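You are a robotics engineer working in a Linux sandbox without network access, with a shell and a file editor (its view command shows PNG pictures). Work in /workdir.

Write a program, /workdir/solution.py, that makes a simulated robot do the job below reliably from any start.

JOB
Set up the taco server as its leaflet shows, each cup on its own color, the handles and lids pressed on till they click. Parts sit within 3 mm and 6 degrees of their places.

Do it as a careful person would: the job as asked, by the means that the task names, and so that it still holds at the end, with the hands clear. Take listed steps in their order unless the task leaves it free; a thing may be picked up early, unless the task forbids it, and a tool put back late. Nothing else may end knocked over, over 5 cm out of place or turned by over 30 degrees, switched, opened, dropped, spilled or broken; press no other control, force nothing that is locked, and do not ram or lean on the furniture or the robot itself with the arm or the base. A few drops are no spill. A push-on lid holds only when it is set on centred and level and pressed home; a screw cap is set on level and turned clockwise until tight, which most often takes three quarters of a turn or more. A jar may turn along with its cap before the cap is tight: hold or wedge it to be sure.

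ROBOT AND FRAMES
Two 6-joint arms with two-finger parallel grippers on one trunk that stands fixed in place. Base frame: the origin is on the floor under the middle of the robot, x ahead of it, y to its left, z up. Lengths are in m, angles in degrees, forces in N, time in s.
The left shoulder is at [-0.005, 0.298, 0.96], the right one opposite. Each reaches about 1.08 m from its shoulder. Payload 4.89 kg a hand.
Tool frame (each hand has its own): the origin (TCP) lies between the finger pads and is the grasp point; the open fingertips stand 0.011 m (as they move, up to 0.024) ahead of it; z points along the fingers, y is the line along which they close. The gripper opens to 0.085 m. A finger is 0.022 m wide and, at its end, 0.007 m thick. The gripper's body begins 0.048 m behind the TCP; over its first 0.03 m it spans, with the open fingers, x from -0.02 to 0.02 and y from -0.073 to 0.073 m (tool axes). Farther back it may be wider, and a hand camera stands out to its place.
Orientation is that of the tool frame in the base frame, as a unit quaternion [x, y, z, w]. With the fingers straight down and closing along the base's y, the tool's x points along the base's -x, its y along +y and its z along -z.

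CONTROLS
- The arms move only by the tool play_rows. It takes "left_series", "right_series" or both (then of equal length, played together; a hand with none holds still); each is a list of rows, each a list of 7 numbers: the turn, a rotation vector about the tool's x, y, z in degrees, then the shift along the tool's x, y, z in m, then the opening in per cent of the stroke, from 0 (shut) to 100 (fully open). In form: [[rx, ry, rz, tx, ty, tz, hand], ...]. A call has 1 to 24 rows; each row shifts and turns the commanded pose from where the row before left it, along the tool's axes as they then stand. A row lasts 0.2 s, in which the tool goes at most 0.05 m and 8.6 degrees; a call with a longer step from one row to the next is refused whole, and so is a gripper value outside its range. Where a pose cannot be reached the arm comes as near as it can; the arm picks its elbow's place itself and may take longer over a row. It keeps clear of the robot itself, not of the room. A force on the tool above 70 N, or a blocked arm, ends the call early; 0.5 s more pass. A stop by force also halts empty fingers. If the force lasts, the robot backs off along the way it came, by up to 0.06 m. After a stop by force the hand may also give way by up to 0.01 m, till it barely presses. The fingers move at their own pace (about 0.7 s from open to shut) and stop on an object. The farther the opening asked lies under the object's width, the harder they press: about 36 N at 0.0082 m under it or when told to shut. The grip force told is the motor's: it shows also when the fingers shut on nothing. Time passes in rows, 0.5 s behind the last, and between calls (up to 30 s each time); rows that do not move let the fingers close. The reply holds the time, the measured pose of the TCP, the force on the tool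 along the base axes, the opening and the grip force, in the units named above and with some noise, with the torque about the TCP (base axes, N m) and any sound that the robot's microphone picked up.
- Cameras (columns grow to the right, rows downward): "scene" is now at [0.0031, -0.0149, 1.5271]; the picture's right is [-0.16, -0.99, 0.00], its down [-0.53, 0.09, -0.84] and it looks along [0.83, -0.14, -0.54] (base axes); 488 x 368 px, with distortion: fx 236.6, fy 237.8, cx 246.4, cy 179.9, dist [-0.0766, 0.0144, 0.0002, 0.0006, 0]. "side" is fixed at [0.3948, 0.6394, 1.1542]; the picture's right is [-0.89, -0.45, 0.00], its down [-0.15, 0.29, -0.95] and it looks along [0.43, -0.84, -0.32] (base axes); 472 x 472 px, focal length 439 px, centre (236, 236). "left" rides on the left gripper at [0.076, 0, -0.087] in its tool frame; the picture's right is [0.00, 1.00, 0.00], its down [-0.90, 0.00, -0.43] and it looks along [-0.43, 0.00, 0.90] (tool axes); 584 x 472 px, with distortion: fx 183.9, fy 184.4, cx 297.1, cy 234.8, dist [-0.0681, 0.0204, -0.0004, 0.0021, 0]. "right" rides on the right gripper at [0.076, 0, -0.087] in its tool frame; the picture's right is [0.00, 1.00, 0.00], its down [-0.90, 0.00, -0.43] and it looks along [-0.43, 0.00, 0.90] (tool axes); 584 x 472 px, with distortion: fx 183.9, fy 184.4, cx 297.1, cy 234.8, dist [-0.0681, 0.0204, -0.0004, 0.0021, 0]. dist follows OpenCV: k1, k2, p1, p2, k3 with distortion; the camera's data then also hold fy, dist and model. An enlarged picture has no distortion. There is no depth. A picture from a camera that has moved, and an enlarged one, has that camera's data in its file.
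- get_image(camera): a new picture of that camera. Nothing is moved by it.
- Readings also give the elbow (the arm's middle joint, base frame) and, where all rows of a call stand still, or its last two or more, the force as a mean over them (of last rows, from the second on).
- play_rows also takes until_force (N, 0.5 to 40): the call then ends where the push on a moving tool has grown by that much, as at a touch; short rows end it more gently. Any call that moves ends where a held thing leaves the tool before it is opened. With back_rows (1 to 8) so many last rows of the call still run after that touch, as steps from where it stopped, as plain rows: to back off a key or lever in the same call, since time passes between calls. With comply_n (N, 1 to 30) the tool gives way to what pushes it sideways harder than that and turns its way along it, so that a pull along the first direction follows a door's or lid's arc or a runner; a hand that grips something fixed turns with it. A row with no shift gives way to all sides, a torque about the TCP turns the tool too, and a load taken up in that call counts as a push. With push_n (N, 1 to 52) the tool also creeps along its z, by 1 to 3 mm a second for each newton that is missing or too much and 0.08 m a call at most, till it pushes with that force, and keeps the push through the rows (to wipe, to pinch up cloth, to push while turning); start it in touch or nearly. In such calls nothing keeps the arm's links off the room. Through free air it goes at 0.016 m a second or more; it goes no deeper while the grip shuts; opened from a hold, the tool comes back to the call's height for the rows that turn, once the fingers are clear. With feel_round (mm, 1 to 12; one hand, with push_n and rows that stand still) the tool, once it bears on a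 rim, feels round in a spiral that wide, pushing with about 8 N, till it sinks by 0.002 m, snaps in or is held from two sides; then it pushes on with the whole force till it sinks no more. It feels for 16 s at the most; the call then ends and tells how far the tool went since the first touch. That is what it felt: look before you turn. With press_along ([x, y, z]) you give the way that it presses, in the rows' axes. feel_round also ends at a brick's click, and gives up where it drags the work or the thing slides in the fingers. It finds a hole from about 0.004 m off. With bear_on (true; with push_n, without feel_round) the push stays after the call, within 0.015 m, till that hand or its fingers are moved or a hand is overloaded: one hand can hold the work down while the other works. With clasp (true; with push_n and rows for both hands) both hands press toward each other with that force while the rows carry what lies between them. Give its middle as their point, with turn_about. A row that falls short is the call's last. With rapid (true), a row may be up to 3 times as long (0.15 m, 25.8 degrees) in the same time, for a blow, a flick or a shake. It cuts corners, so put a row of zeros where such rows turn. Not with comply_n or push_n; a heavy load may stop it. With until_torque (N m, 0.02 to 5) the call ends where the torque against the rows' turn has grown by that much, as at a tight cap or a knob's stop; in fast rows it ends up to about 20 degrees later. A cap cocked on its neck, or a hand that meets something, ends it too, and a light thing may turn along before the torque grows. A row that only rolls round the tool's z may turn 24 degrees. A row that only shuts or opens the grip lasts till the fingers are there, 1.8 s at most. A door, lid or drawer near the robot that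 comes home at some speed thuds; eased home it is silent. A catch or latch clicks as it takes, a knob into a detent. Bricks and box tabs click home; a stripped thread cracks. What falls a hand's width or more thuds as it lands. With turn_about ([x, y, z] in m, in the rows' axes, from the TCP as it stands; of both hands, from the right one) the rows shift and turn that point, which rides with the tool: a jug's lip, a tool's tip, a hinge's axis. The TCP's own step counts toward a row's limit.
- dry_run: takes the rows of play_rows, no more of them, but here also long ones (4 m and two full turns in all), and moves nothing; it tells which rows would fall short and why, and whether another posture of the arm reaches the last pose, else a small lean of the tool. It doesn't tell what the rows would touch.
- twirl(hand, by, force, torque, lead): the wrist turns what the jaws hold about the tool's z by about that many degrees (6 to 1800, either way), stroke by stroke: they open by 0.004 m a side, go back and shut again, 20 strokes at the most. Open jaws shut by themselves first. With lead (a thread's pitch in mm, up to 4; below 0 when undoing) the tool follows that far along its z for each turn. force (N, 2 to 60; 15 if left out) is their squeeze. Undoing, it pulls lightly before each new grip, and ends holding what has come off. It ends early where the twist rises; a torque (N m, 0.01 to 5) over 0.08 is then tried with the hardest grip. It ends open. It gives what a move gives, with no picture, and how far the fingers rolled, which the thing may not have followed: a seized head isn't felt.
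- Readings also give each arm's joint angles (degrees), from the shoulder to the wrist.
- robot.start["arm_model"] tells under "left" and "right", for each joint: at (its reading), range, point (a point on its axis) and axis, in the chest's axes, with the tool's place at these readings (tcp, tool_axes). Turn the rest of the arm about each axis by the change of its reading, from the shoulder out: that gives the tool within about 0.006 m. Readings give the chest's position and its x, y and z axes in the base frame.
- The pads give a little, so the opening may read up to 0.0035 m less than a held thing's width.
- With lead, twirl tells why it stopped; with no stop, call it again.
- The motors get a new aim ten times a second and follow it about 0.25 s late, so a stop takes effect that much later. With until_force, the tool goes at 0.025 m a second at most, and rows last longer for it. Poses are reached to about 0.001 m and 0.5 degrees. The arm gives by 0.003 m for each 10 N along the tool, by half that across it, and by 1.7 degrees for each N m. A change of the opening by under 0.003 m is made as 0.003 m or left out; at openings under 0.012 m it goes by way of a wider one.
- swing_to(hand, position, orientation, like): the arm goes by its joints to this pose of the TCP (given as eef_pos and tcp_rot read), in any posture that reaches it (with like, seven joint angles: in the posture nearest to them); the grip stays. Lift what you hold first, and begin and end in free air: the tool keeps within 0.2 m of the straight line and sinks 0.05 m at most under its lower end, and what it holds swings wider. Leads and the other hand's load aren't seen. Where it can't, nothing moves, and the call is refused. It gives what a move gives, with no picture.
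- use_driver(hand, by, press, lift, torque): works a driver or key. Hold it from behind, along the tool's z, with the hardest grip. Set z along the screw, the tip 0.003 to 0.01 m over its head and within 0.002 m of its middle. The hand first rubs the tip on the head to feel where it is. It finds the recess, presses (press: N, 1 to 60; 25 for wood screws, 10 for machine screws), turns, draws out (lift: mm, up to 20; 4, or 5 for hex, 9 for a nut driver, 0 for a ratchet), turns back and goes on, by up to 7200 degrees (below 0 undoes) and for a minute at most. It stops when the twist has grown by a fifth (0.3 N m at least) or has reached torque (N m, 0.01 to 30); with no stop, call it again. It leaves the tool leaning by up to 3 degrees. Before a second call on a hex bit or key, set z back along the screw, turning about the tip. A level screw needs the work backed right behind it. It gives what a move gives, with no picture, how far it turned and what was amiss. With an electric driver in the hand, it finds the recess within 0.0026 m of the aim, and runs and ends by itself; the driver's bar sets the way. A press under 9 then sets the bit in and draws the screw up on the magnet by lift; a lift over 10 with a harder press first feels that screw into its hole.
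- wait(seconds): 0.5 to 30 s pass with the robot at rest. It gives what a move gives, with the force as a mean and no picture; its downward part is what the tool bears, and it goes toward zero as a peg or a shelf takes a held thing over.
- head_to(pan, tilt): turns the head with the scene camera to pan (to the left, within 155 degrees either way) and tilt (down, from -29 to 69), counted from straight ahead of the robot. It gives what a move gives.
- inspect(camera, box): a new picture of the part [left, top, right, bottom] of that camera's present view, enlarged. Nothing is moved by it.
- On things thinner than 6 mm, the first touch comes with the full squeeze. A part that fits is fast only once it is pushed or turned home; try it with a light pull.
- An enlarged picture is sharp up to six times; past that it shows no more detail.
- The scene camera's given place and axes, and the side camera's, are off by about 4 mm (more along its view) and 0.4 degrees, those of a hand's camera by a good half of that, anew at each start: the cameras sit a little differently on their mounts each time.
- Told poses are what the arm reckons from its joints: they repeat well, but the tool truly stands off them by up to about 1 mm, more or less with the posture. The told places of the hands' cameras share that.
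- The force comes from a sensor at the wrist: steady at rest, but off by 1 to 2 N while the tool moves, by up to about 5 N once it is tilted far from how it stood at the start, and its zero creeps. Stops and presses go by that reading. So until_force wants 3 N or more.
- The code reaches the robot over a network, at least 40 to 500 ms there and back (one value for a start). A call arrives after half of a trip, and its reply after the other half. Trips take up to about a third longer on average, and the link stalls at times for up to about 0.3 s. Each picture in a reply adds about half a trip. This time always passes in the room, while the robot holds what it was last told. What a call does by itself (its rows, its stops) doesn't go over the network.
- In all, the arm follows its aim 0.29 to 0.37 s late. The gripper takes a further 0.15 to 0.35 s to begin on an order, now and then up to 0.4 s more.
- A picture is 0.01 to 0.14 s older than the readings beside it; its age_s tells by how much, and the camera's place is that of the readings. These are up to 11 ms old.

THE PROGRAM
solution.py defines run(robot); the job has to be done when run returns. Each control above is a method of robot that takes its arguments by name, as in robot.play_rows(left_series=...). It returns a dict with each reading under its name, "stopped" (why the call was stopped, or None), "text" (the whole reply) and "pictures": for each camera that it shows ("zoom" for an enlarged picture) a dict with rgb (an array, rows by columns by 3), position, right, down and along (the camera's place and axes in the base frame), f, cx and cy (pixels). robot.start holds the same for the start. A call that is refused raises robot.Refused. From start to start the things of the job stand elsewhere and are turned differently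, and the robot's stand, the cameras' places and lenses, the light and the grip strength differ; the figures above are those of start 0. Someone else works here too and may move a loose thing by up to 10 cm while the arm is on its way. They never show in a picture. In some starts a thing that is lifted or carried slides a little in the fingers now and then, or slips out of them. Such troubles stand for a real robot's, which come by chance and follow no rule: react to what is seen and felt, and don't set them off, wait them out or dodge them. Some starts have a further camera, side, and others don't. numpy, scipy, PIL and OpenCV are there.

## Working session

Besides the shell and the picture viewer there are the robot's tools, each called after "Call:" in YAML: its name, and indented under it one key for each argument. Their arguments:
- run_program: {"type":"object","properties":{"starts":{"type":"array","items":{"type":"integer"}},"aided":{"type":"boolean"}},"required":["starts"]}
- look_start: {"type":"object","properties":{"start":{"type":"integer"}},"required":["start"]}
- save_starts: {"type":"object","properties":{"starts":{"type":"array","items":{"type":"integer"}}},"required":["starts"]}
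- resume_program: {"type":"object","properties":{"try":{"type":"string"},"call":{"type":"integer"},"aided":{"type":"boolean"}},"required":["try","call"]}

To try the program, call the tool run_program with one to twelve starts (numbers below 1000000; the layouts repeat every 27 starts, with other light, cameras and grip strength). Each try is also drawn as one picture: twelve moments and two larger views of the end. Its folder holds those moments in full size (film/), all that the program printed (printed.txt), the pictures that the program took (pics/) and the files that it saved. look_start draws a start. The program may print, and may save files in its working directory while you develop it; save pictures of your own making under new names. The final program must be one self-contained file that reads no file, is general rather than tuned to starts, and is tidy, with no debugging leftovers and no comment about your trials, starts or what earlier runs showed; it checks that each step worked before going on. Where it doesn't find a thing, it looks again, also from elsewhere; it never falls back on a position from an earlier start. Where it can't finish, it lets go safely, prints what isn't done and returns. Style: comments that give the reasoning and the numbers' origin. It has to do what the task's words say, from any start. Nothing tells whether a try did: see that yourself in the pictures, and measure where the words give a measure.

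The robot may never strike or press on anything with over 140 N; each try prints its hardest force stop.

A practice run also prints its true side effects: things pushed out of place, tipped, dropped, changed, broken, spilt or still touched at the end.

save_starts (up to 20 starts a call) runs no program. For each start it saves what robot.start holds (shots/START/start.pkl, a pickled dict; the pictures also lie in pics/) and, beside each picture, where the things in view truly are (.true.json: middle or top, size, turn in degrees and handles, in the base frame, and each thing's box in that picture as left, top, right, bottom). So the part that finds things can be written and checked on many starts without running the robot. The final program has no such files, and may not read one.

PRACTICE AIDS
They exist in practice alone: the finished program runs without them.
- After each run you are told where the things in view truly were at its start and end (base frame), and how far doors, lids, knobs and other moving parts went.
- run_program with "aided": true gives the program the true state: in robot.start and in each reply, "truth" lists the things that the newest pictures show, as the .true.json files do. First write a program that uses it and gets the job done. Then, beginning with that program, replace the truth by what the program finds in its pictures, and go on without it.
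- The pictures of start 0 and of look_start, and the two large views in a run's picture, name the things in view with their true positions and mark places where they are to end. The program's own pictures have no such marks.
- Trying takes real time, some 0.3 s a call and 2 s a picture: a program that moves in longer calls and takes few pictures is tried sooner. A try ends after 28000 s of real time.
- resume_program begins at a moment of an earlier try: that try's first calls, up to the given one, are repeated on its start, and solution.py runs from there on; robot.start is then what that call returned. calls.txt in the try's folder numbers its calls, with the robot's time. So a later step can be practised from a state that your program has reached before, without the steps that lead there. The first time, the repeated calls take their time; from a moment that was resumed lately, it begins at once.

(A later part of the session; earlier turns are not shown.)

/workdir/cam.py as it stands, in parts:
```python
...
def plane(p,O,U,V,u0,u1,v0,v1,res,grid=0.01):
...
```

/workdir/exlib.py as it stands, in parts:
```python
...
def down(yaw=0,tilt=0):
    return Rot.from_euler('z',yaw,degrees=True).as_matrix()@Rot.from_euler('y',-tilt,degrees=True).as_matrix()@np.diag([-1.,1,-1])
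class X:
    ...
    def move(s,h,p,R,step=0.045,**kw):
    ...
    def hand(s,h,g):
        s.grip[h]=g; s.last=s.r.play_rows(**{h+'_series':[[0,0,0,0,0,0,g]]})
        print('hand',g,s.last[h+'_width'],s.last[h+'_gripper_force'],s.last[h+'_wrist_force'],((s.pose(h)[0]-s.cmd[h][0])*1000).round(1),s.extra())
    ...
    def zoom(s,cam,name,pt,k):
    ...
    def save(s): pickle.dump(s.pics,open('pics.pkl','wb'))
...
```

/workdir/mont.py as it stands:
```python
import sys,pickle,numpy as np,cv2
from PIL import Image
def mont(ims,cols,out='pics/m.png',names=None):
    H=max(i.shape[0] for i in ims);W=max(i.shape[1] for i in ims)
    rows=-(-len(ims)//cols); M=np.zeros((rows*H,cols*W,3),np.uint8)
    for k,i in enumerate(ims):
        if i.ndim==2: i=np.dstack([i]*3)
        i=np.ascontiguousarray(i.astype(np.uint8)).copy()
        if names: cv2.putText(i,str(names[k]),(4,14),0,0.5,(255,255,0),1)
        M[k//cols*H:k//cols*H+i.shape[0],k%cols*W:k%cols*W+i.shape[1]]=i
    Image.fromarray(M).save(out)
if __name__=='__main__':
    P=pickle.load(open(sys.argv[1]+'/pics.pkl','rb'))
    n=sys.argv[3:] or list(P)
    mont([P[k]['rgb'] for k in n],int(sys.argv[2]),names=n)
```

```bash
cd /workdir; cut -c1-200 runs/005_start4/printed.txt | grep -v '0.92 \?\]' | sed 's/move right//'
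```

```text
move left [0.55 0.15 1.05] err [-0.1  0.4  0.2] [ 0.11  0.   -0.11] None 1.2 [0.9, 0.3, -0.5] 0.0853 {}
move left [0.55 0.   1.  ] err [ 0.4 -0.2  0.1] [-0.06  0.04  0.05] None 5.0 [-2.7, 0.8, 0.2] 0.0853 {}
 [ 0.55 -0.25  0.96] err [-0.1  0.6 -0.2] [ 0.11 -0.23 -0.11] None 6.7 [0.3, -0.2, 0.2] 0.0853 {}
hand 100 0.0853 0.1 [-0.1, -0.2, 0.1] [ 0.3  0.4 -0.2] {}
hand 50 0.0424 0.1 [0.0, -0.2, 0.6] [ 0.3  0.4 -0.2] {}
hand 0 0.0 28.5 [0.1, -0.6, 0.4] [ 0.3  0.4 -0.2] {}
 [ 0.55 -0.25  0.96] err [ 0.4  0.5 -0.2] [ 0.08 -0.08 -0.  ] None 15.0 [-0.3, -0.3, 0.3] 0.0 {}
hand 100 0.0853 0.1 [-0.3, -0.7, 0.3] [ 0.4  0.5 -0.2] {}
hand 50 0.0424 0.1 [-0.1, -0.4, 0.0] [ 0.4  0.5 -0.2] {}
hand 0 0.0 28.4 [0.0, -0.6, 0.6] [ 0.4  0.5 -0.2] {}
 [ 0.734 -0.033  0.842] err [0.8 0.4 0.5] [-0.03  0.23 -0.06] None 25.2 [0.4, 0.3, 0.8] 0.0239 {}
 [ 0.734 -0.033  0.802] err [1.  0.1 0.2] [-0.03  0.23 -0.06] None 27.8 [-0.1, 0.3, 0.5] 0.0239 {}
hand 0 0.006 34.7 [-0.4, 0.7, 0.6] [1.  0.2 0.2] {}
 [ 0.734 -0.033  0.832] err [ 0.9  0.3 -0.3] [-0.03  0.23 -0.06] None 30.8 [-0.5, 0.6, -0.9] 0.006 {}
 [ 0.55 -0.25  0.96] err [ 0.5  0.3 -0.5] [ 0.    0.   -0.23] None 35.3 [-0.1, 0.5, -0.3] 0.006 {}
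 [ 0.55 -0.25  0.96] err [1.5 0.2 0.5] [ 0.16 -0.    0.16] None 38.7 [-0.4, 0.6, 0.1] 0.006 {}
 [ 0.734 -0.033  0.827] err [1.4 0.  0.4] [-0.11 -0.01  0.07] None 44.0 [0.1, 0.2, 0.5] 0.006 {}
 [ 0.734 -0.033  0.8  ] err [0.9 0.  5.1] [-0.11 -0.01  0.07] stopped in row 10 (right hand): the force on the tool changed by as much as was asked; the commanded pose now lies on the row's 
hand 28 0.0239 0.0 [0.0, 0.2, 0.8] [-0.1  0.1 -1. ] {}
 [ 0.891 -0.296  0.824] err [ 0.6  0.5 -0.2] [ 0.08 -0.08  0.13] None 54.9 [0.1, 0.2, 0.8] 0.0169 {}
 [ 0.891 -0.296  0.784] err [ 0.9  0.2 -0.3] [ 0.08 -0.08  0.13] None 57.5 [0.2, 0.2, 0.7] 0.0169 {}
hand 0 0.006 33.7 [0.1, 0.3, 0.6] [ 0.9  0.2 -0.2] {}
 [ 0.891 -0.296  0.814] err [ 0.5  0.2 -0.1] [ 0.08 -0.08  0.13] None 60.7 [0.1, 0.5, -0.2] 0.006 {}
 [ 0.55 -0.25  0.96] err [ 0.1  0.4 -1.2] [ 0.11  0.   -0.11] None 65.5 [0.4, 0.5, 0.1] 0.006 {}
 [ 0.55 -0.25  0.96] err [-0.4  0.7 -0.9] [ 0.16 -0.   -0.08] None 68.9 [0.0, 0.4, -0.4] 0.006 {}
 [ 0.891 -0.296  0.809] err [ 0.   0.2 -0.5] [ 0.33  0.16 -0.11] None 73.0 [0.2, 0.4, 0.1] 0.0057 {}
 [ 0.891 -0.296  0.782] err [0.6 0.  1.9] [ 0.33  0.16 -0.11] None 75.8 [-0.2, 0.9, 4.9] 0.006 {}
hand 20 0.0169 0.1 [0.4, 0.4, 1.0] [0.7 0.  1.9] {}
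 [ 0.933 -0.182  0.846] err [-0.2  0.  -0.4] [ 0.25  0.24 -0.11] None 82.6 [0.3, 0.1, 0.4] 0.026 {}
 [ 0.933 -0.182  0.806] err [-0.3  0.  -0.9] [ 0.25  0.24 -0.11] None 85.2 [0.0, 0.9, 0.4] 0.026 {}
hand 0 0.0096 36.2 [-0.2, 0.9, 0.7] [-0.3  0.  -0.7] {}
 [ 0.933 -0.182  0.836] err [-0.3 -0.2 -0.7] [ 0.25  0.24 -0.11] None 88.4 [-0.1, 0.3, -0.3] 0.0096 {}
 [ 0.55 -0.25  0.96] err [-0.3  0.4 -1.5] [ 0.11 -0.34 -0.11] None 93.2 [0.0, 0.5, -0.3] 0.0096 {}
 [ 0.55 -0.25  0.96] err [-0.3 -0.3 -2.1] [ 0.24  0.08 -0.  ] None 96.6 [0.2, 0.8, 0.0] 0.0096 {}
 [ 0.933 -0.182  0.831] err [-0.2  0.1 -0.6] [ 0.08  0.08 -0.03] None 101.0 [-0.3, 0.4, 0.2] 0.0096 {}
 [ 0.933 -0.182  0.804] err [ 0.4 -0.5  1.2] [ 0.24  0.08 -0.03] None 103.7 [0.4, 0.2, 4.0] 0.0096 {}
hand 30 0.0252 0.1 [0.0, 0.9, 0.6] [ 0.1 -0.7 -0.6] {}
 [ 0.93  -0.357  0.872] err [ 0.  -0.9 -0.5] [ 0.24  0.08 -0.03] None 109.6 [0.3, 0.7, 0.8] 0.0252 {}
 [ 0.93  -0.357  0.832] err [ 0.2 -0.8 -0.5] [ 0.24  0.08 -0.03] None 112.2 [0.2, 0.9, 0.8] 0.0252 {}
hand 0 0.0044 32.6 [0.7, 0.9, 1.8] [ 0.2 -0.6  0.5] {}
 [ 0.93  -0.357  0.862] err [ 0.1 -0.7 -0.3] [ 0.24  0.08 -0.03] None 115.3 [0.3, 0.8, -0.5] 0.0044 {}
 [ 0.55 -0.25  0.96] err [-0.5 -0.1 -2. ] [ 0.   -0.11  0.  ] None 120.0 [0.6, 0.6, -0.6] 0.0044 {}
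 [ 0.55 -0.25  0.96] err [ 0.1  0.1 -1.4] [ 0.16 -0.    0.16] None 123.4 [0.1, 0.6, 0.0] 0.0044 {}
 [ 0.93  -0.357  0.857] err [ 0.2 -0.6  0.1] [0.08 0.08 0.13] None 127.5 [0.1, 0.6, 0.6] 0.0039 {}
 [ 0.93  -0.357  0.83 ] err [ 0.2 -0.6  3.4] [0.08 0.08 0.13] stopped in row 10 (right hand): the force on the tool changed by as much as was asked; the commanded pose now lies on the row's 
hand 30 0.026 0.0 [-0.4, 0.6, 0.4] [ 0.   0.  -0.1] {}
 [ 0.725 -0.568  0.826] err [ 0.6  0.1 -0.4] [0.23 0.   0.11] None 137.7 [0.5, 0.7, 0.2] 0.0728 {}
 [ 0.725 -0.568  0.786] err [ 0.3 -0.1 -0.1] [0.23 0.   0.11] None 140.3 [0.3, 0.6, 0.6] 0.0723 {}
hand 58 0.0528 18.1 [0.2, 0.8, 0.7] [ 0.3 -0.1 -0.1] {}
 [ 0.725 -0.568  0.816] err [ 0.4 -0.2 -0.2] [0.23 0.   0.11] None 143.5 [0.1, 0.4, -1.5] 0.0528 {}
 [ 0.55 -0.25  0.96] err [-0.3  0.1 -0.9] [0.11 0.   0.11] None 147.7 [0.4, 0.4, -0.8] 0.0528 {}
 [ 0.55 -0.25  0.96] err [ 0.3 -0.5 -0.8] [ 0.24  0.08 -0.16] None 151.1 [0.2, 0.6, -0.7] 0.0528 {}
 [ 0.725 -0.568  0.811] err [ 0.5 -0.7 -0.3] [0.11 0.   0.  ] None 155.9 [0.1, 0.6, -0.6] 0.0528 {}
 [ 0.725 -0.568  0.784] err [ 0.4 -0.4  1.9] [0.23 0.   0.  ] None 158.7 [-0.5, 1.0, 3.0] 0.0528 {}
hand 85 0.0728 0.1 [0.1, 0.4, 0.3] [ 0.2 -0.4 -0.1] {}
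 [ 0.846 -0.58   0.813] err [ 0.8  0.1 -0.2] [-0.08  0.08 -0.  ] None 166.2 [0.1, 0.6, 0.9] 0.0296 {}
 [ 0.846 -0.58   0.773] err [1.1 0.2 0.2] [-0.08  0.08 -0.  ] None 168.8 [0.1, 0.7, 0.2] 0.0296 {}
hand 5 0.0177 35.8 [0.1, 0.9, 1.5] [0.9 0.1 0.7] {}
 [ 0.846 -0.58   0.803] err [ 0.8  0.1 -0.3] [-0.08  0.08 -0.  ] None 171.8 [0.2, 0.2, -0.4] 0.0177 {}
 [ 0.55 -0.25  0.96] err [-0.2 -0.5 -0.3] [-0.11  0.   -0.23] None 176.6 [-0.2, 0.5, 0.0] 0.0177 {}
 [ 0.55 -0.25  0.96] err [ 0.3 -0.6 -0.9] [-0.16  0.   -0.16] None 180.1 [0.4, 0.4, 0.1] 0.0177 {}
 [ 0.846 -0.58   0.798] err [ 1.3  0.  -0.5] [ 0.    0.   -0.16] None 184.5 [0.1, 0.6, 0.6] 0.0177 {}
 [ 0.846 -0.58   0.771] err [1.2 0.1 2.6] [ 0.    0.   -0.16] stopped in row 10 (right hand): the force on the tool changed by as much as was asked; the commanded pose now lies on the row's 
hand 35 0.0296 0.1 [0.2, 1.0, 0.7] [0. 0. 0.] {}
 [ 0.901 -0.036  0.852] err [ 0.5  0.6 -0.9] [-0.04  0.05 -0.03] None 195.3 [0.0, 0.7, 0.8] 0.0408 {}
 [ 0.901 -0.036  0.812] err [ 0.5  0.5 -0.7] [-0.15  0.06 -0.01] None 197.9 [0.5, 1.3, 0.9] 0.0408 {}
hand 36 0.0307 0.0 [0.3, 1.1, 1.0] [ 0.5  0.5 -0.8] {'heard': 'crash'}
 [ 0.901 -0.036  0.842] err [ 0.5  0.6 -0.8] [-0.15  0.06 -0.01] None 200.9 [0.4, 1.0, -0.6] 0.0307 {}
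 [ 0.55 -0.25  0.96] err [-0.5  0.5 -0.4] [ 0.11 -0.06 -0.01] None 205.3 [0.1, 1.7, 0.2] 0.0307 {}
 [ 0.55 -0.25  0.96] err [ 0.3  1.  -0.5] [0.02 0.21 0.16] None 208.7 [0.4, 0.7, -0.5] 0.0307 {}
 [ 0.901 -0.036  0.837] err [ 0.8 -0.1 -0.9] [-0.14 -0.06  0.1 ] None 213.5 [-0.1, 1.0, 1.1] 0.0307 {}
 [ 0.901 -0.036  0.81 ] err [ 0.8  0.2 -0.9] [-0.14 -0.06  0.1 ] None 216.3 [0.0, 0.7, 0.8] 0.0307 {}
hand 48 0.0408 0.0 [0.2, 0.6, 1.1] [ 0.8  0.1 -1. ] {}
```

```bash
cd /workdir; python3 -c "
import pickle
from cam import *; from mont import mont
P=pickle.load(open('runs/005_start4/pics.pkl','rb'))
S=[0.55,-0.25,0.96]
U=[-1,0,0];V=[0,0,1]
a=[plane(P[k],S,U,V,-0.09,0.09,-0.075,0.005,0.0002) for k in ['div_0','rod_90']]
b=[plane(P[k],S,U,V,-0.045,0.045,-0.075,0.005,0.0002) for k in ['div_90','handle_0','cup_0','lid_0']]
a[1]=plane(P['rod_0'],S,U,V,-0.09,0.09,-0.075,0.005,0.0002)
c=[plane(P[k],S,U,V,-0.03,0.03,-0.1,0.01,0.0002) for k in ['spoon_0','spoon_90','handle_90','lid_90','cup_90','rod_90']]
mont([np.vstack([np.hstack(a)[:,:1800],np.hstack(b)[:,:1800],np.hstack(c)[:,:1800]])],1)
mont([plane(P[k],S,U,V,-0.11,0.11,-0.03,0.22,0.0005) for k in ['g0_0','g90_0','g90_50','g90_100']],4,'pics/m2.png')
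"
```

```text
(no output)
```

View /workdir/pics/m.png

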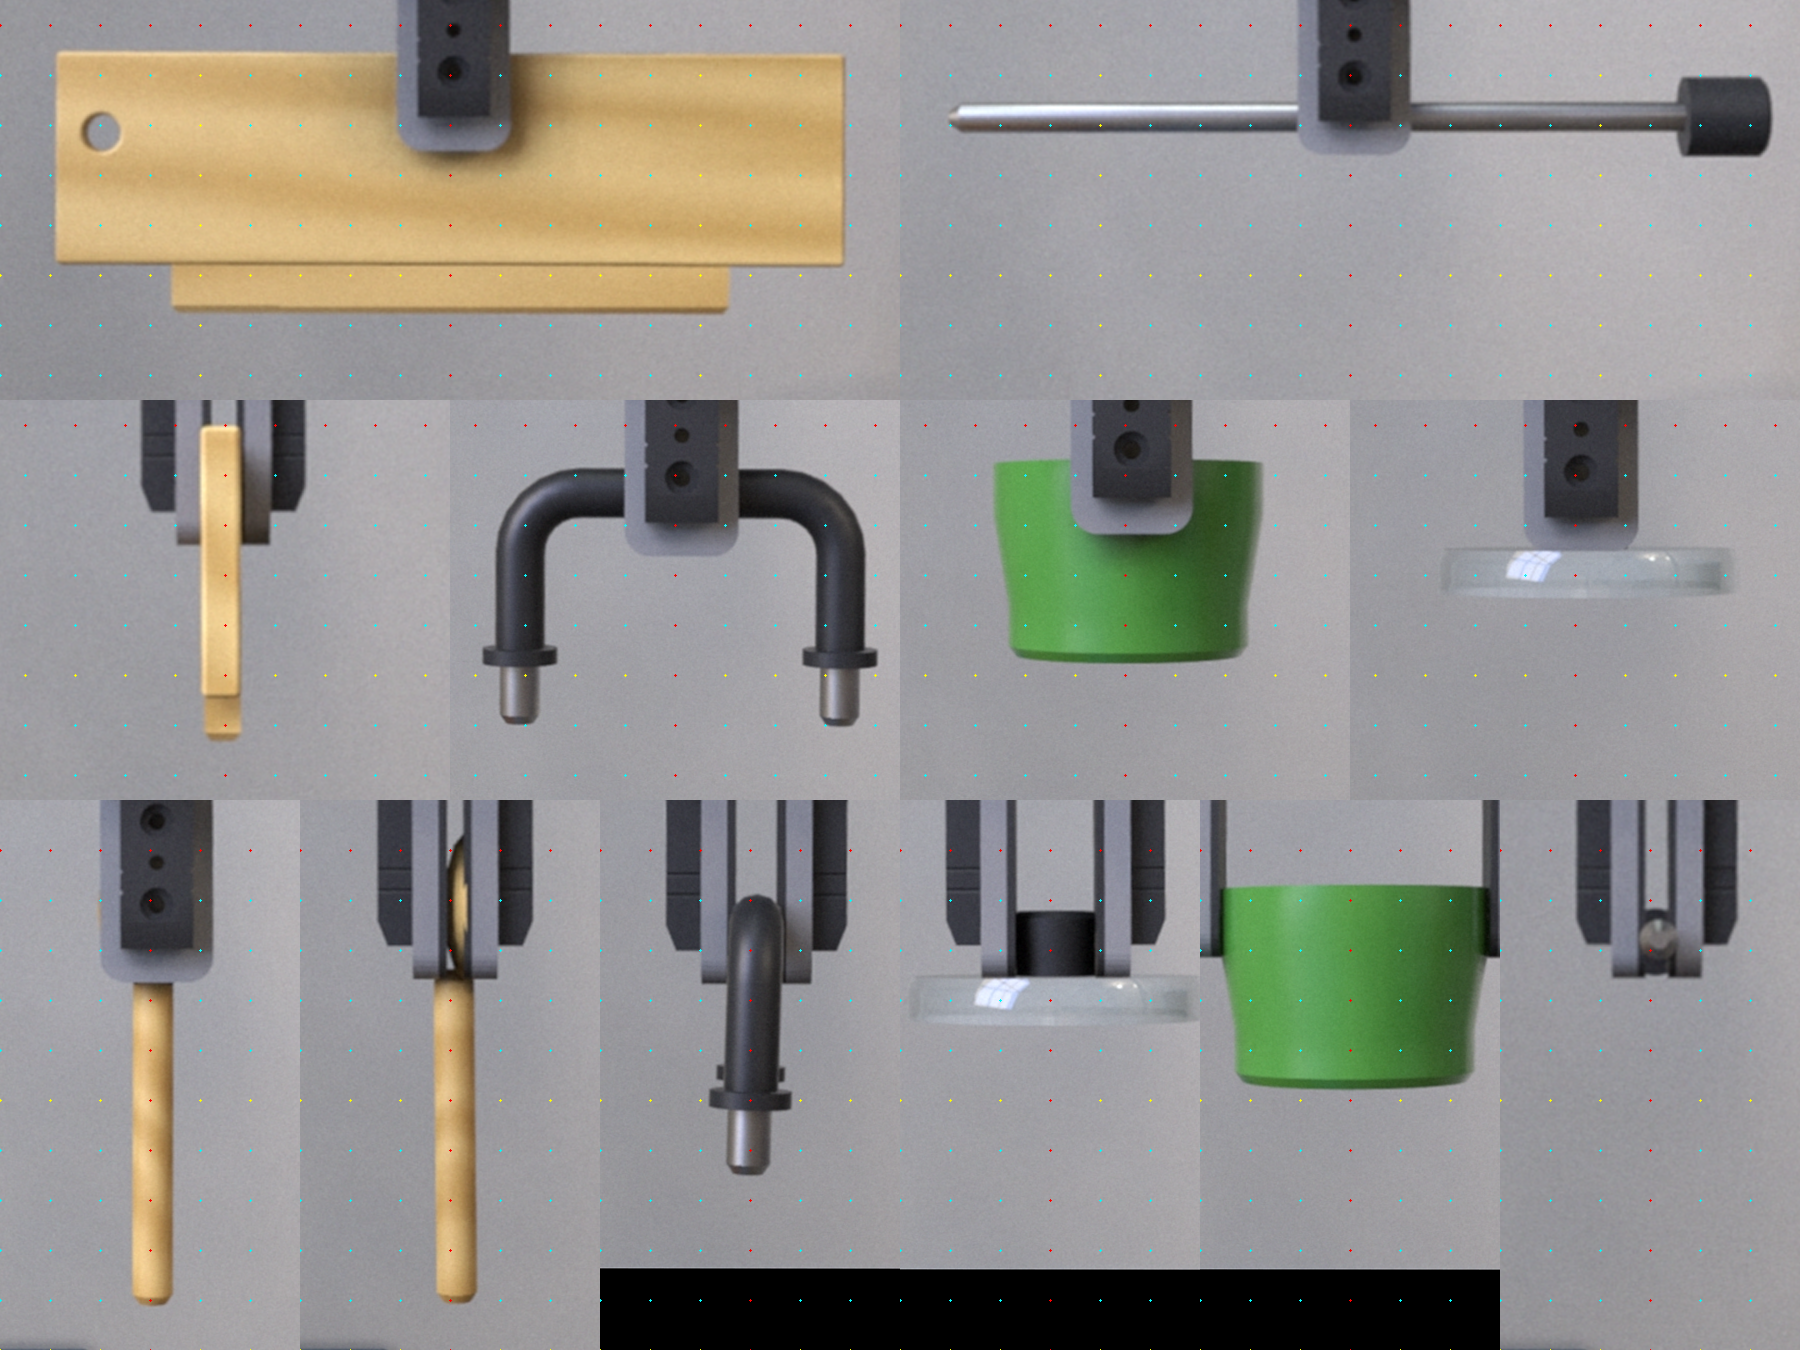

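View /workdir/pics/m2.png

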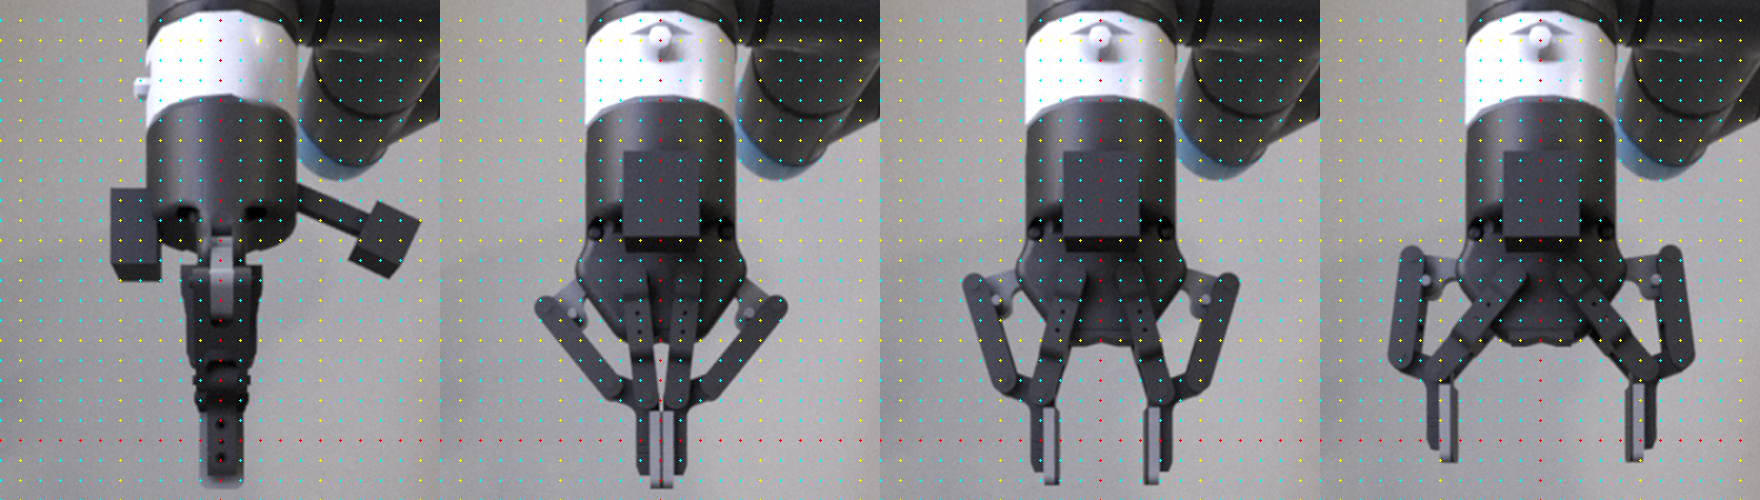

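```bash
cd /workdir
cat exlib.py > solution.py; cat >> solution.py <<'E'
def run(robot):
    x=X(robot)
    x.move('left',[0.55,0.15,1.05],down())
    x.move('left',[0.55,0.0,1.0],down(-90,80))
    S=np.array([0.55,-0.25,0.96])
    # wall pinch
    R=down(-2,15)@Rot.from_euler('x',-7,degrees=True).as_matrix()
    print(R[:,2])
    p=np.array([0.9055,-0.036-0.0148,0.788])-0.024*R[:,2]
    x.grip['right']=18
    x.move('right',p-0.1*R[:,2],R)
    x.move('right',p-0.03*R[:,2],R)
    x.zoom('right','pre',p+[0,0,-0.03],2)
    x.move('right',p,R,step=0.01,until_force=4)
    x.zoom('right','at',p+[0,0,-0.03],3)
    x.hand('right',0)
    x.move('right',p+[0,0,0.1],R,step=0.02)
    x.move('right',S,R)
    x.zoom('left','s0',S+[0,0,-0.03],6)
    x.move('right',S,Rot.from_euler('z',92,degrees=True).as_matrix()@R)
    x.zoom('left','s90',S+[0,0,-0.03],6)
    x.move('right',p+[0,0,0.1],R)
    x.move('right',p+[0,0,0.02],R)
    x.move('right',p+[0,0,-0.003],R,step=0.002,until_force=4)
    x.hand('right',18)
    x.move('right',p-0.1*R[:,2],R)
    x.move('left',[0.5,0.3,1.05],down())
    R=down(-2,20)
    p=np.array([0.909,0.018,0.793])-0.022*R[:,2]
    x.grip['right']=50
    x.move('right',p-0.1*R[:,2],R)
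    x.move('right',p-0.03*R[:,2],R)
    x.move('right',p,R,step=0.01,until_force=4)
    for w in (35.5,35,34.5,34,33.5,33,32.5,32,31.5,31):
        print(w)
        x.hand('right',w/0.85)
        if 'heard' in x.last: break
        x.move('right',p+[0,0,0.005],R)
        x.zoom('right',f'w{w}',p+[0,0,-0.03],3)
        print([t['centre'] for t in x.pics[f'w{w}']['truth'] if t['name']=='taco shell'])
        x.move('right',p,R)
        x.hand('right',50)
    x.save()
E
```

```text
(no output)
```

Call:
run_program:
  starts: [4]
  aided: true

```text
start 4: the program ran to its end; ended at 74 s after 53 calls; force stops 0; side effects: taco shell1 broken; taco shell2 broken; picture: runs/006_start4/film.png
truly, at the start (base frame, m): taco server base middle [0.733, -0.266, 0.75], turned -87.0 degrees; rack divider middle [0.706, 0.072, 0.77], turned -75.0 degrees; rack divider middle [0.715, 0.037, 0.77], turned -75.0 degrees; rack divider middle [0.725, 0.002, 0.77], turned -75.0 degrees; rack divider middle [0.734, -0.033, 0.77], turned -75.0 degrees; taco shell middle [0.911, 0.072, 0.775], turned -92.0 degrees; taco shell middle [0.909, 0.018, 0.775], turned -92.0 degrees; taco shell middle [0.906, -0.036, 0.775], turned -92.0 degrees; tie rod middle [0.891, -0.296, 0.766], turned 179.0 degrees; guacamole cup middle [0.725, -0.568, 0.759], turned 124.0 degrees; dip spoon middle [0.93, -0.357, 0.79], turned -91.0 degrees; salsa cup middle [0.93, -0.527, 0.759], turned -121.0 degrees; dip spoon middle [0.929, -0.392, 0.79], turned -91.0 degrees; sour cream cup middle [0.821, -0.486, 0.759], turned 11.0 degrees; dip spoon middle [0.929, -0.427, 0.79], turned -91.0 degrees; carrying handle middle [0.933, -0.182, 0.771], turned -1.0 degrees
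truly, at the end (base frame, m): taco server base middle [0.733, -0.266, 0.75], turned -87.0 degrees; rack divider middle [0.706, 0.072, 0.77], turned -75.0 degrees; rack divider middle [0.715, 0.037, 0.77], turned -75.0 degrees; rack divider middle [0.725, 0.002, 0.77], turned -75.0 degrees; rack divider middle [0.734, -0.033, 0.77], turned -75.0 degrees; taco shell middle [0.909, 0.071, 0.775], turned -92.0 degrees; taco shell middle [-2.0, -5.449, -59.972], turned -92.0 degrees; taco shell middle [-3.0, -5.449, -59.972], turned -90.0 degrees; tie rod middle [0.891, -0.296, 0.766], turned 179.0 degrees; guacamole cup middle [0.725, -0.568, 0.759], turned 124.0 degrees; dip spoon middle [0.93, -0.357, 0.79], turned -91.0 degrees; salsa cup middle [0.93, -0.527, 0.759], turned -121.0 degrees; dip spoon middle [0.929, -0.392, 0.79], turned -91.0 degrees; sour cream cup middle [0.821, -0.486, 0.759], turned 11.0 degrees; dip spoon middle [0.929, -0.427, 0.79], turned -91.0 degrees; carrying handle middle [0.933, -0.182, 0.771], turned -1.0 degrees
[-0.2, 1.0, -0.1] 0.0356 {}
[[0.909, 0.071, 0.775], [0.908, 0.017, 0.775], [-3.0, -5.449, -59.972]]
move right [0.901 0.018 0.814] err [1.  0.  0.8] [-0.03 -0.17 -0.13] None 46.2 [-0.5, 1.1, 1.1] 0.0356 {}
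hand 50 0.0429 0.0 [-0.5, 1.2, 1.2] [1.  0.  0.7] {}
35
hand 41.1764705882353 0.0348 0.0 [-0.5, 1.0, 1.2] [1.  0.  0.7] {}
move right [0.901 0.018 0.819] err [1.  0.2 1. ] [-0.03 -0.17 -0.13] None 49.8 [-0.2, 1.0, 0.5] 0.0348 {}
[[0.909, 0.071, 0.775], [0.908, 0.017, 0.775], [-3.0, -5.449, -59.972]]
move right [0.901 0.018 0.814] err [ 1.  -0.1  0.9] [-0.03 -0.17 -0.13] None 51.0 [-0.3, 0.9, 0.5] 0.0348 {}
hand 50 0.0429 0.2 [-0.5, 1.0, 0.5] [ 0.9 -0.1  0.9] {}
34.5
hand 40.588235294117645 0.0348 0.1 [-0.4, 0.9, 0.7] [ 0.9 -0.1  0.9] {}
move right [0.901 0.018 0.819] err [0.8 0.  1. ] [-0.03 -0.17 -0.13] None 54.6 [-0.6, 1.2, 0.0] 0.0348 {}
[[0.909, 0.071, 0.775], [0.908, 0.017, 0.775], [-3.0, -5.449, -59.972]]
move right [0.901 0.018 0.814] err [0.7 0.2 1. ] [ 0.08 -0.17 -0.15] None 55.8 [-0.2, 1.2, 0.2] 0.0348 {}
hand 50 0.0429 0.0 [0.0, 1.1, 0.4] [0.7 0.2 1. ] {}
34
hand 40.0 0.0343 1.3 [-0.1, 1.2, 0.3] [0.7 0.2 1. ] {}
move right [0.901 0.018 0.819] err [0.7 0.1 1.1] [-0.03 -0.17 -0.13] None 59.6 [0.0, 1.1, -0.1] 0.0343 {}
[[0.909, 0.071, 0.775], [0.908, 0.017, 0.78], [-3.0, -5.449, -59.972]]
move right [0.901 0.018 0.814] err [0.6 0.  1. ] [ 0.08 -0.17 -0.15] None 60.8 [0.3, 1.3, 1.3] 0.0343 {}
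hand 50 0.0432 0.1 [0.0, 1.4, 0.7] [0.6 0.  1. ] {}
33.5
hand 39.411764705882355 0.0343 0.3 [-0.2, 1.2, 0.8] [0.6 0.  0.9] {}
move right [0.901 0.018 0.819] err [0.6 0.  1. ] [ 0.08 -0.17 -0.15] None 64.6 [-0.1, 1.2, -0.4] 0.0343 {}
[[0.909, 0.071, 0.775], [0.908, 0.017, 0.78], [-3.0, -5.449, -59.972]]
move right [0.901 0.018 0.814] err [0.6 0.  1.7] [ 0.08 -0.17 -0.15] None 65.8 [-0.5, 1.0, 0.5] 0.0343 {}
hand 50 0.0421 0.1 [-0.1, 1.0, 0.7] [0.6 0.  1.8] {}
33
hand 38.82352941176471 0.0341 2.7 [-0.1, 1.1, 0.5] [0.6 0.  1.8] {}
move right [0.901 0.018 0.819] err [ 0.6 -0.2  1.4] [ 0.08 -0.17 -0.15] None 69.6 [-0.3, 0.7, 0.1] 0.0341 {}
[[0.909, 0.071, 0.775], [0.908, 0.017, 0.78], [-3.0, -5.449, -59.972]]
move right [0.901 0.018 0.814] err [0.5 0.  1.4] [ 0.08 -0.17 -0.15] None 70.8 [0.1, 1.2, 1.0] 0.0341 {}
hand 50 0.0429 0.0 [-0.2, 1.4, 0.5] [ 0.5 -0.1  1.4] {}
32.5
hand 38.23529411764706 0.0307 0.1 [0.0, 1.3, 0.2] [ 0.5 -0.1  1.4] {'heard': 'crash', 'stopped in row 1 (right hand)': 'the held thing left the tool; the commanded pose is now the measured one'}
```

```bash
cd /workdir; cut -c1-170 runs/006_start4/printed.txt | sed 's/move right//' | head -18
```

```text
move left [0.55 0.15 1.05] err [-0.1  0.4  0.2] [ 0.11  0.   -0.11] None 1.2 [0.9, 0.3, -0.5] 0.0853 {}
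move left [0.55 0.   1.  ] err [ 0.4 -0.2  0.1] [-0.06  0.04  0.05] None 5.0 [-2.7, 0.8, 0.2] 0.0853 {}
[ 0.26098654  0.11282978 -0.95872596]
 [ 0.873 -0.065  0.907] err [ 0.7 -1.   1.1] [ 0.   -0.19 -0.16] None 8.8 [-0.5, 0.8, 0.1] 0.0148 {}
 [ 0.891 -0.057  0.84 ] err [ 0.6 -0.6  1.1] [ 0.   -0.19 -0.16] None 10.2 [-0.2, 1.0, 1.0] 0.0148 {}
 [ 0.899 -0.054  0.811] err [ 1.  -0.5  0.4] [ 0.   -0.19 -0.16] None 13.3 [-0.5, 0.9, 0.4] 0.0148 {}
hand 0 0.0172 35.2 [-0.5, 0.8, 0.1] [ 0.1 -0.3  0.3] {'heard': 'crash'}
 [ 0.899 -0.054  0.911] err [0.6 0.2 0.2] [ 0.   -0.08 -0.16] None 16.7 [0.0, 0.8, -0.6] 0.0172 {}
 [ 0.55 -0.25  0.96] err [0.3 0.4 0.5] [ 0.   -0.3  -0.17] None 19.3 [-0.3, 0.8, 0.4] 0.0172 {}
 [ 0.55 -0.25  0.96] err [ 0.7  0.2 -0.3] [-0.09 -0.24  0.18] None 22.7 [0.1, 0.0, -0.7] 0.0172 {}
 [ 0.899 -0.054  0.911] err [0.9 0.  0.5] [-0.29 -0.09  0.23] None 26.1 [-0.1, 0.3, 0.2] 0.0172 {}
 [ 0.899 -0.054  0.831] err [ 1.1 -0.2  0.8] [-0.29  0.02  0.24] None 27.3 [-0.5, 1.5, 0.6] 0.0172 {}
 [ 0.899 -0.054  0.808] err [ 1.  -0.2  1.1] [-0.29  0.02  0.24] None 30.5 [-0.3, 1.1, 0.4] 0.0172 {}
hand 18 0.0156 0.1 [-0.1, 1.0, 0.6] [ 1.  -0.2  1.2] {}
 [ 0.873 -0.065  0.907] err [ 0.8 -0.3  0.7] [-0.29  0.02  0.24] None 33.9 [0.1, 0.9, -0.4] 0.0156 {}
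move left [0.5  0.3  1.05] err [0.1 0.2 0. ] [ 0.23  0.   -0.11] None 37.8 [0.0, -0.2, 0.1] 0.0853 {}
 [0.867 0.019 0.908] err [1.  0.4 1.8] [-0.03 -0.17 -0.13] None 39.7 [-0.6, 0.5, 0.3] 0.0429 {}
 [0.891 0.019 0.842] err [1.2 0.4 1.3] [-0.03 -0.17 -0.13] None 40.9 [-0.1, 1.2, 0.5] 0.0429 {}
```

```bash
cd /workdir; python3 mont.py runs/006_start4 4 pre at s90 w33
cat exlib.py > solution.py; cat >> solution.py <<'E'
def run(robot):
    def g(*v,h='right'):
        r=robot.play_rows(**{h+'_series':[[0,0,0,0,0,0,u] for u in v]}); return round(r[h+'_width']*1000,1)
    out=[]
    for c in (40,39.7):
        a=[];b=[]
        for i in range(25):
            a.append(g(46)); b.append(g(c))
        print(c,a,b)
    print('same',[g(39.7) for i in range(5)])
    print('small',[(c,g(c)) for c in (39.4,39.1,38.8,38.5,38,37.5,37,36.5,36,35.5,35,35.5,36,36.5,37,37.5,38,38.5,39)])
    print('ramp',[(g(50),g(48,46,44,42,41,40,40,40)) for i in range(8)])
    print('low',[(c,g(c)) for c in (20,10,5,3,0,3,8,12,16)])
E
```

```text
(no output)
```

View /workdir/pics/m.png

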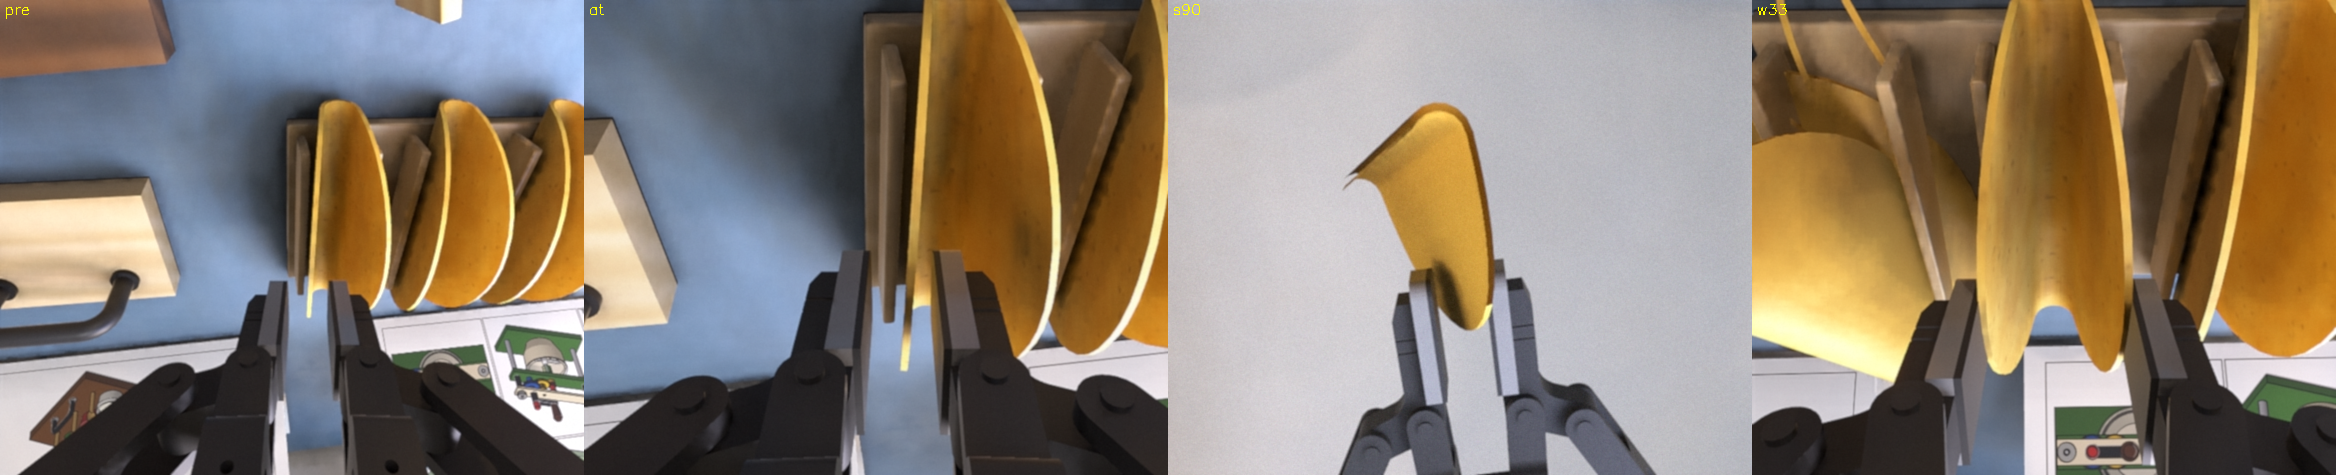

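Call:
run_program:
  starts: [4]
  aided: true

```text
start 4: the program ran to its end; ended at 202 s after 149 calls; force stops 0; side effects: none; picture: runs/007_start4/film.png
truly, at the start (base frame, m): taco server base middle [0.733, -0.266, 0.75], turned -87.0 degrees; rack divider middle [0.706, 0.072, 0.77], turned -75.0 degrees; rack divider middle [0.715, 0.037, 0.77], turned -75.0 degrees; rack divider middle [0.725, 0.002, 0.77], turned -75.0 degrees; rack divider middle [0.734, -0.033, 0.77], turned -75.0 degrees; taco shell middle [0.911, 0.072, 0.775], turned -92.0 degrees; taco shell middle [0.909, 0.018, 0.775], turned -92.0 degrees; taco shell middle [0.906, -0.036, 0.775], turned -92.0 degrees; tie rod middle [0.891, -0.296, 0.766], turned 179.0 degrees; guacamole cup middle [0.725, -0.568, 0.759], turned 124.0 degrees; dip spoon middle [0.93, -0.357, 0.79], turned -91.0 degrees; salsa cup middle [0.93, -0.527, 0.759], turned -121.0 degrees; dip spoon middle [0.929, -0.392, 0.79], turned -91.0 degrees; sour cream cup middle [0.821, -0.486, 0.759], turned 11.0 degrees; dip spoon middle [0.929, -0.427, 0.79], turned -91.0 degrees; carrying handle middle [0.933, -0.182, 0.771], turned -1.0 degrees
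truly, at the end (base frame, m): taco server base middle [0.733, -0.266, 0.75], turned -87.0 degrees; rack divider middle [0.706, 0.072, 0.77], turned -75.0 degrees; rack divider middle [0.715, 0.037, 0.77], turned -75.0 degrees; rack divider middle [0.725, 0.002, 0.77], turned -75.0 degrees; rack divider middle [0.734, -0.033, 0.77], turned -75.0 degrees; taco shell middle [0.911, 0.072, 0.775], turned -92.0 degrees; taco shell middle [0.909, 0.018, 0.775], turned -92.0 degrees; taco shell middle [0.906, -0.036, 0.775], turned -92.0 degrees; tie rod middle [0.891, -0.296, 0.766], turned 179.0 degrees; guacamole cup middle [0.725, -0.568, 0.759], turned 124.0 degrees; dip spoon middle [0.93, -0.357, 0.79], turned -91.0 degrees; salsa cup middle [0.93, -0.527, 0.759], turned -121.0 degrees; dip spoon middle [0.929, -0.392, 0.79], turned -91.0 degrees; sour cream cup middle [0.821, -0.486, 0.759], turned 11.0 degrees; dip spoon middle [0.929, -0.427, 0.79], turned -91.0 degrees; carrying handle middle [0.933, -0.182, 0.771], turned -1.0 degrees
40 [39.3, 39.3, 39.3, 39.3, 39.3, 39.3, 39.3, 39.3, 39.3, 39.3, 39.3, 39.3, 39.3, 39.3, 39.3, 39.3, 39.3, 39.3, 39.3, 39.3, 39.3, 39.3, 39.3, 39.3, 39.3] [34.3, 34.3, 34.3, 34.3, 34.3, 34.3, 34.3, 34.3, 34.3, 34.3, 34.3, 34.3, 34.3, 34.3, 34.3, 34.3, 34.3, 34.3, 34.3, 34.3, 34.3, 34.3, 34.3, 34.3, 34.3]
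39.7 [39.3, 39.3, 39.3, 39.3, 39.3, 39.3, 39.3, 39.3, 39.3, 39.3, 39.3, 39.3, 39.3, 39.3, 39.3, 39.3, 39.3, 39.3, 39.3, 39.3, 39.3, 39.3, 39.3, 39.3, 39.3] [34.3, 34.3, 34.3, 34.3, 34.3, 34.3, 34.3, 34.3, 34.3, 34.3, 34.3, 34.3, 34.3, 34.3, 34.3, 34.3, 34.3, 34.3, 34.3, 34.3, 34.3, 34.3, 34.3, 34.3, 34.3]
same [34.3, 34.3, 34.3, 34.3, 34.3]
small [(39.4, 34.3), (39.1, 34.3), (38.8, 34.3), (38.5, 34.3), (38, 31.2), (37.5, 31.2), (37, 31.2), (36.5, 31.2), (36, 31.2), (35.5, 31.2), (35, 31.2), (35.5, 31.2), (36, 31.2), (36.5, 31.2), (37, 31.2), (37.5, 31.2), (38, 31.2), (38.5, 31.2), (39, 34.3)]
ramp [(42.4, 34.3), (42.4, 34.3), (42.4, 34.3), (42.4, 34.3), (42.4, 34.3), (42.4, 34.3), (42.4, 34.3), (42.4, 34.3)]
low [(20, 17.2), (10, 8.8), (5, 3.9), (3, 3.9), (0, 0.0), (3, 2.1), (8, 6.0), (12, 9.9), (16, 14.0)]
```

```bash
cd /workdir; cat exlib.py > solution.py; cat >> solution.py <<'E'
def run(robot):
    def g(*v,h='right'):
        r=robot.play_rows(**{h+'_series':[[0,0,0,0,0,0,float(u)] for u in v]}); return round(r[h+'_width']*1000,1)
    for o in (46,48,50):
        print(o,[(g(o),round(float(c),2),g(c)) for c in np.arange(41,37.9,-0.25)])
    rng=np.random.default_rng(0)
    print([(o,g(o),c,g(c)) for o,c in zip(rng.uniform(44,55,14).round(1).tolist(),rng.uniform(38.5,40.5,14).round(1).tolist())])
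    print([(o,g(o),c,g(c)) for o,c in zip(rng.uniform(44,55,10).round(1).tolist(),[39.4]*10)])
E
```

```text
(no output)
```

Call:
run_program:
  starts: [31]
  aided: true

```text
start 31: the program ran to its end; ended at 189 s after 126 calls; force stops 0; side effects: none; picture: runs/008_start31/film.png
truly, at the start (base frame, m): taco server base middle [0.733, -0.266, 0.75], turned -87.0 degrees; rack divider middle [0.706, 0.071, 0.77], turned -75.0 degrees; rack divider middle [0.716, 0.037, 0.77], turned -75.0 degrees; rack divider middle [0.725, 0.002, 0.77], turned -75.0 degrees; rack divider middle [0.734, -0.033, 0.77], turned -75.0 degrees; taco shell middle [0.911, 0.072, 0.775], turned -92.0 degrees; taco shell middle [0.909, 0.018, 0.775], turned -92.0 degrees; taco shell middle [0.906, -0.036, 0.775], turned -92.0 degrees; tie rod middle [0.891, -0.297, 0.766], turned 179.0 degrees; guacamole cup middle [0.725, -0.569, 0.759], turned 124.0 degrees; dip spoon middle [0.93, -0.357, 0.79], turned -91.0 degrees; salsa cup middle [0.93, -0.527, 0.759], turned -121.0 degrees; dip spoon middle [0.929, -0.392, 0.79], turned -91.0 degrees; sour cream cup middle [0.821, -0.487, 0.759], turned 11.0 degrees; dip spoon middle [0.928, -0.427, 0.79], turned -91.0 degrees; carrying handle middle [0.933, -0.182, 0.771], turned -1.0 degrees
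truly, at the end (base frame, m): taco server base middle [0.733, -0.266, 0.75], turned -87.0 degrees; rack divider middle [0.706, 0.071, 0.77], turned -75.0 degrees; rack divider middle [0.716, 0.037, 0.77], turned -75.0 degrees; rack divider middle [0.725, 0.002, 0.77], turned -75.0 degrees; rack divider middle [0.734, -0.033, 0.77], turned -75.0 degrees; taco shell middle [0.911, 0.072, 0.775], turned -92.0 degrees; taco shell middle [0.909, 0.018, 0.775], turned -92.0 degrees; taco shell middle [0.906, -0.036, 0.775], turned -92.0 degrees; tie rod middle [0.891, -0.297, 0.766], turned 179.0 degrees; guacamole cup middle [0.725, -0.569, 0.759], turned 124.0 degrees; dip spoon middle [0.93, -0.357, 0.79], turned -91.0 degrees; salsa cup middle [0.93, -0.527, 0.759], turned -121.0 degrees; dip spoon middle [0.929, -0.392, 0.79], turned -91.0 degrees; sour cream cup middle [0.821, -0.487, 0.759], turned 11.0 degrees; dip spoon middle [0.928, -0.427, 0.79], turned -91.0 degrees; carrying handle middle [0.933, -0.182, 0.771], turned -1.0 degrees
46 [(39.6, 41.0, 34.5), (39.6, 40.75, 34.5), (39.6, 40.5, 34.5), (39.6, 40.25, 34.5), (39.6, 40.0, 34.5), (39.6, 39.75, 33.6), (39.6, 39.5, 33.6), (39.6, 39.25, 33.6), (39.6, 39.0, 33.6), (39.6, 38.75, 33.6), (39.6, 38.5, 32.4), (39.6, 38.25, 32.4), (39.6, 38.0, 32.4)]
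48 [(40.5, 41.0, 34.5), (40.5, 40.75, 34.5), (40.5, 40.5, 34.5), (40.5, 40.25, 34.5), (40.5, 40.0, 34.5), (40.5, 39.75, 33.6), (40.5, 39.5, 33.6), (40.5, 39.25, 33.6), (40.5, 39.0, 33.6), (40.5, 38.75, 33.6), (40.5, 38.5, 32.4), (40.5, 38.25, 32.4), (40.5, 38.0, 32.4)]
50 [(42.3, 41.0, 34.5), (42.3, 40.75, 34.5), (42.3, 40.5, 34.5), (42.3, 40.25, 34.5), (42.3, 40.0, 34.5), (42.3, 39.75, 33.6), (42.3, 39.5, 33.6), (42.3, 39.25, 33.6), (42.3, 39.0, 33.6), (42.3, 38.75, 33.6), (42.3, 38.5, 32.4), (42.3, 38.25, 32.4), (42.3, 38.0, 32.4)]
[(51.0, 43.7, 40.0, 34.5), (47.0, 40.5, 38.9, 33.6), (44.5, 37.5, 40.2, 34.5), (44.2, 37.5, 39.6, 33.6), (52.9, 45.5, 39.1, 33.6), (54.0, 46.5, 39.3, 33.6), (50.7, 43.7, 38.6, 32.4), (52.0, 44.4, 38.7, 33.6), (50.0, 42.3, 39.8, 33.6), (54.3, 46.5, 39.8, 33.6), (53.0, 45.5, 39.7, 33.6), (44.0, 37.5, 39.3, 33.6), (53.4, 45.5, 40.5, 34.5), (44.4, 37.5, 40.5, 34.5)]
[(51.5, 43.7, 39.4, 33.6), (51.2, 43.7, 39.4, 33.6), (51.6, 44.4, 39.4, 33.6), (48.3, 41.6, 39.4, 33.6), (45.5, 38.4, 39.4, 33.6), (51.9, 44.4, 39.4, 33.6), (49.8, 42.3, 39.4, 33.6), (47.4, 40.5, 39.4, 33.6), (49.3, 42.3, 39.4, 33.6), (53.8, 45.5, 39.4, 33.6)]
```

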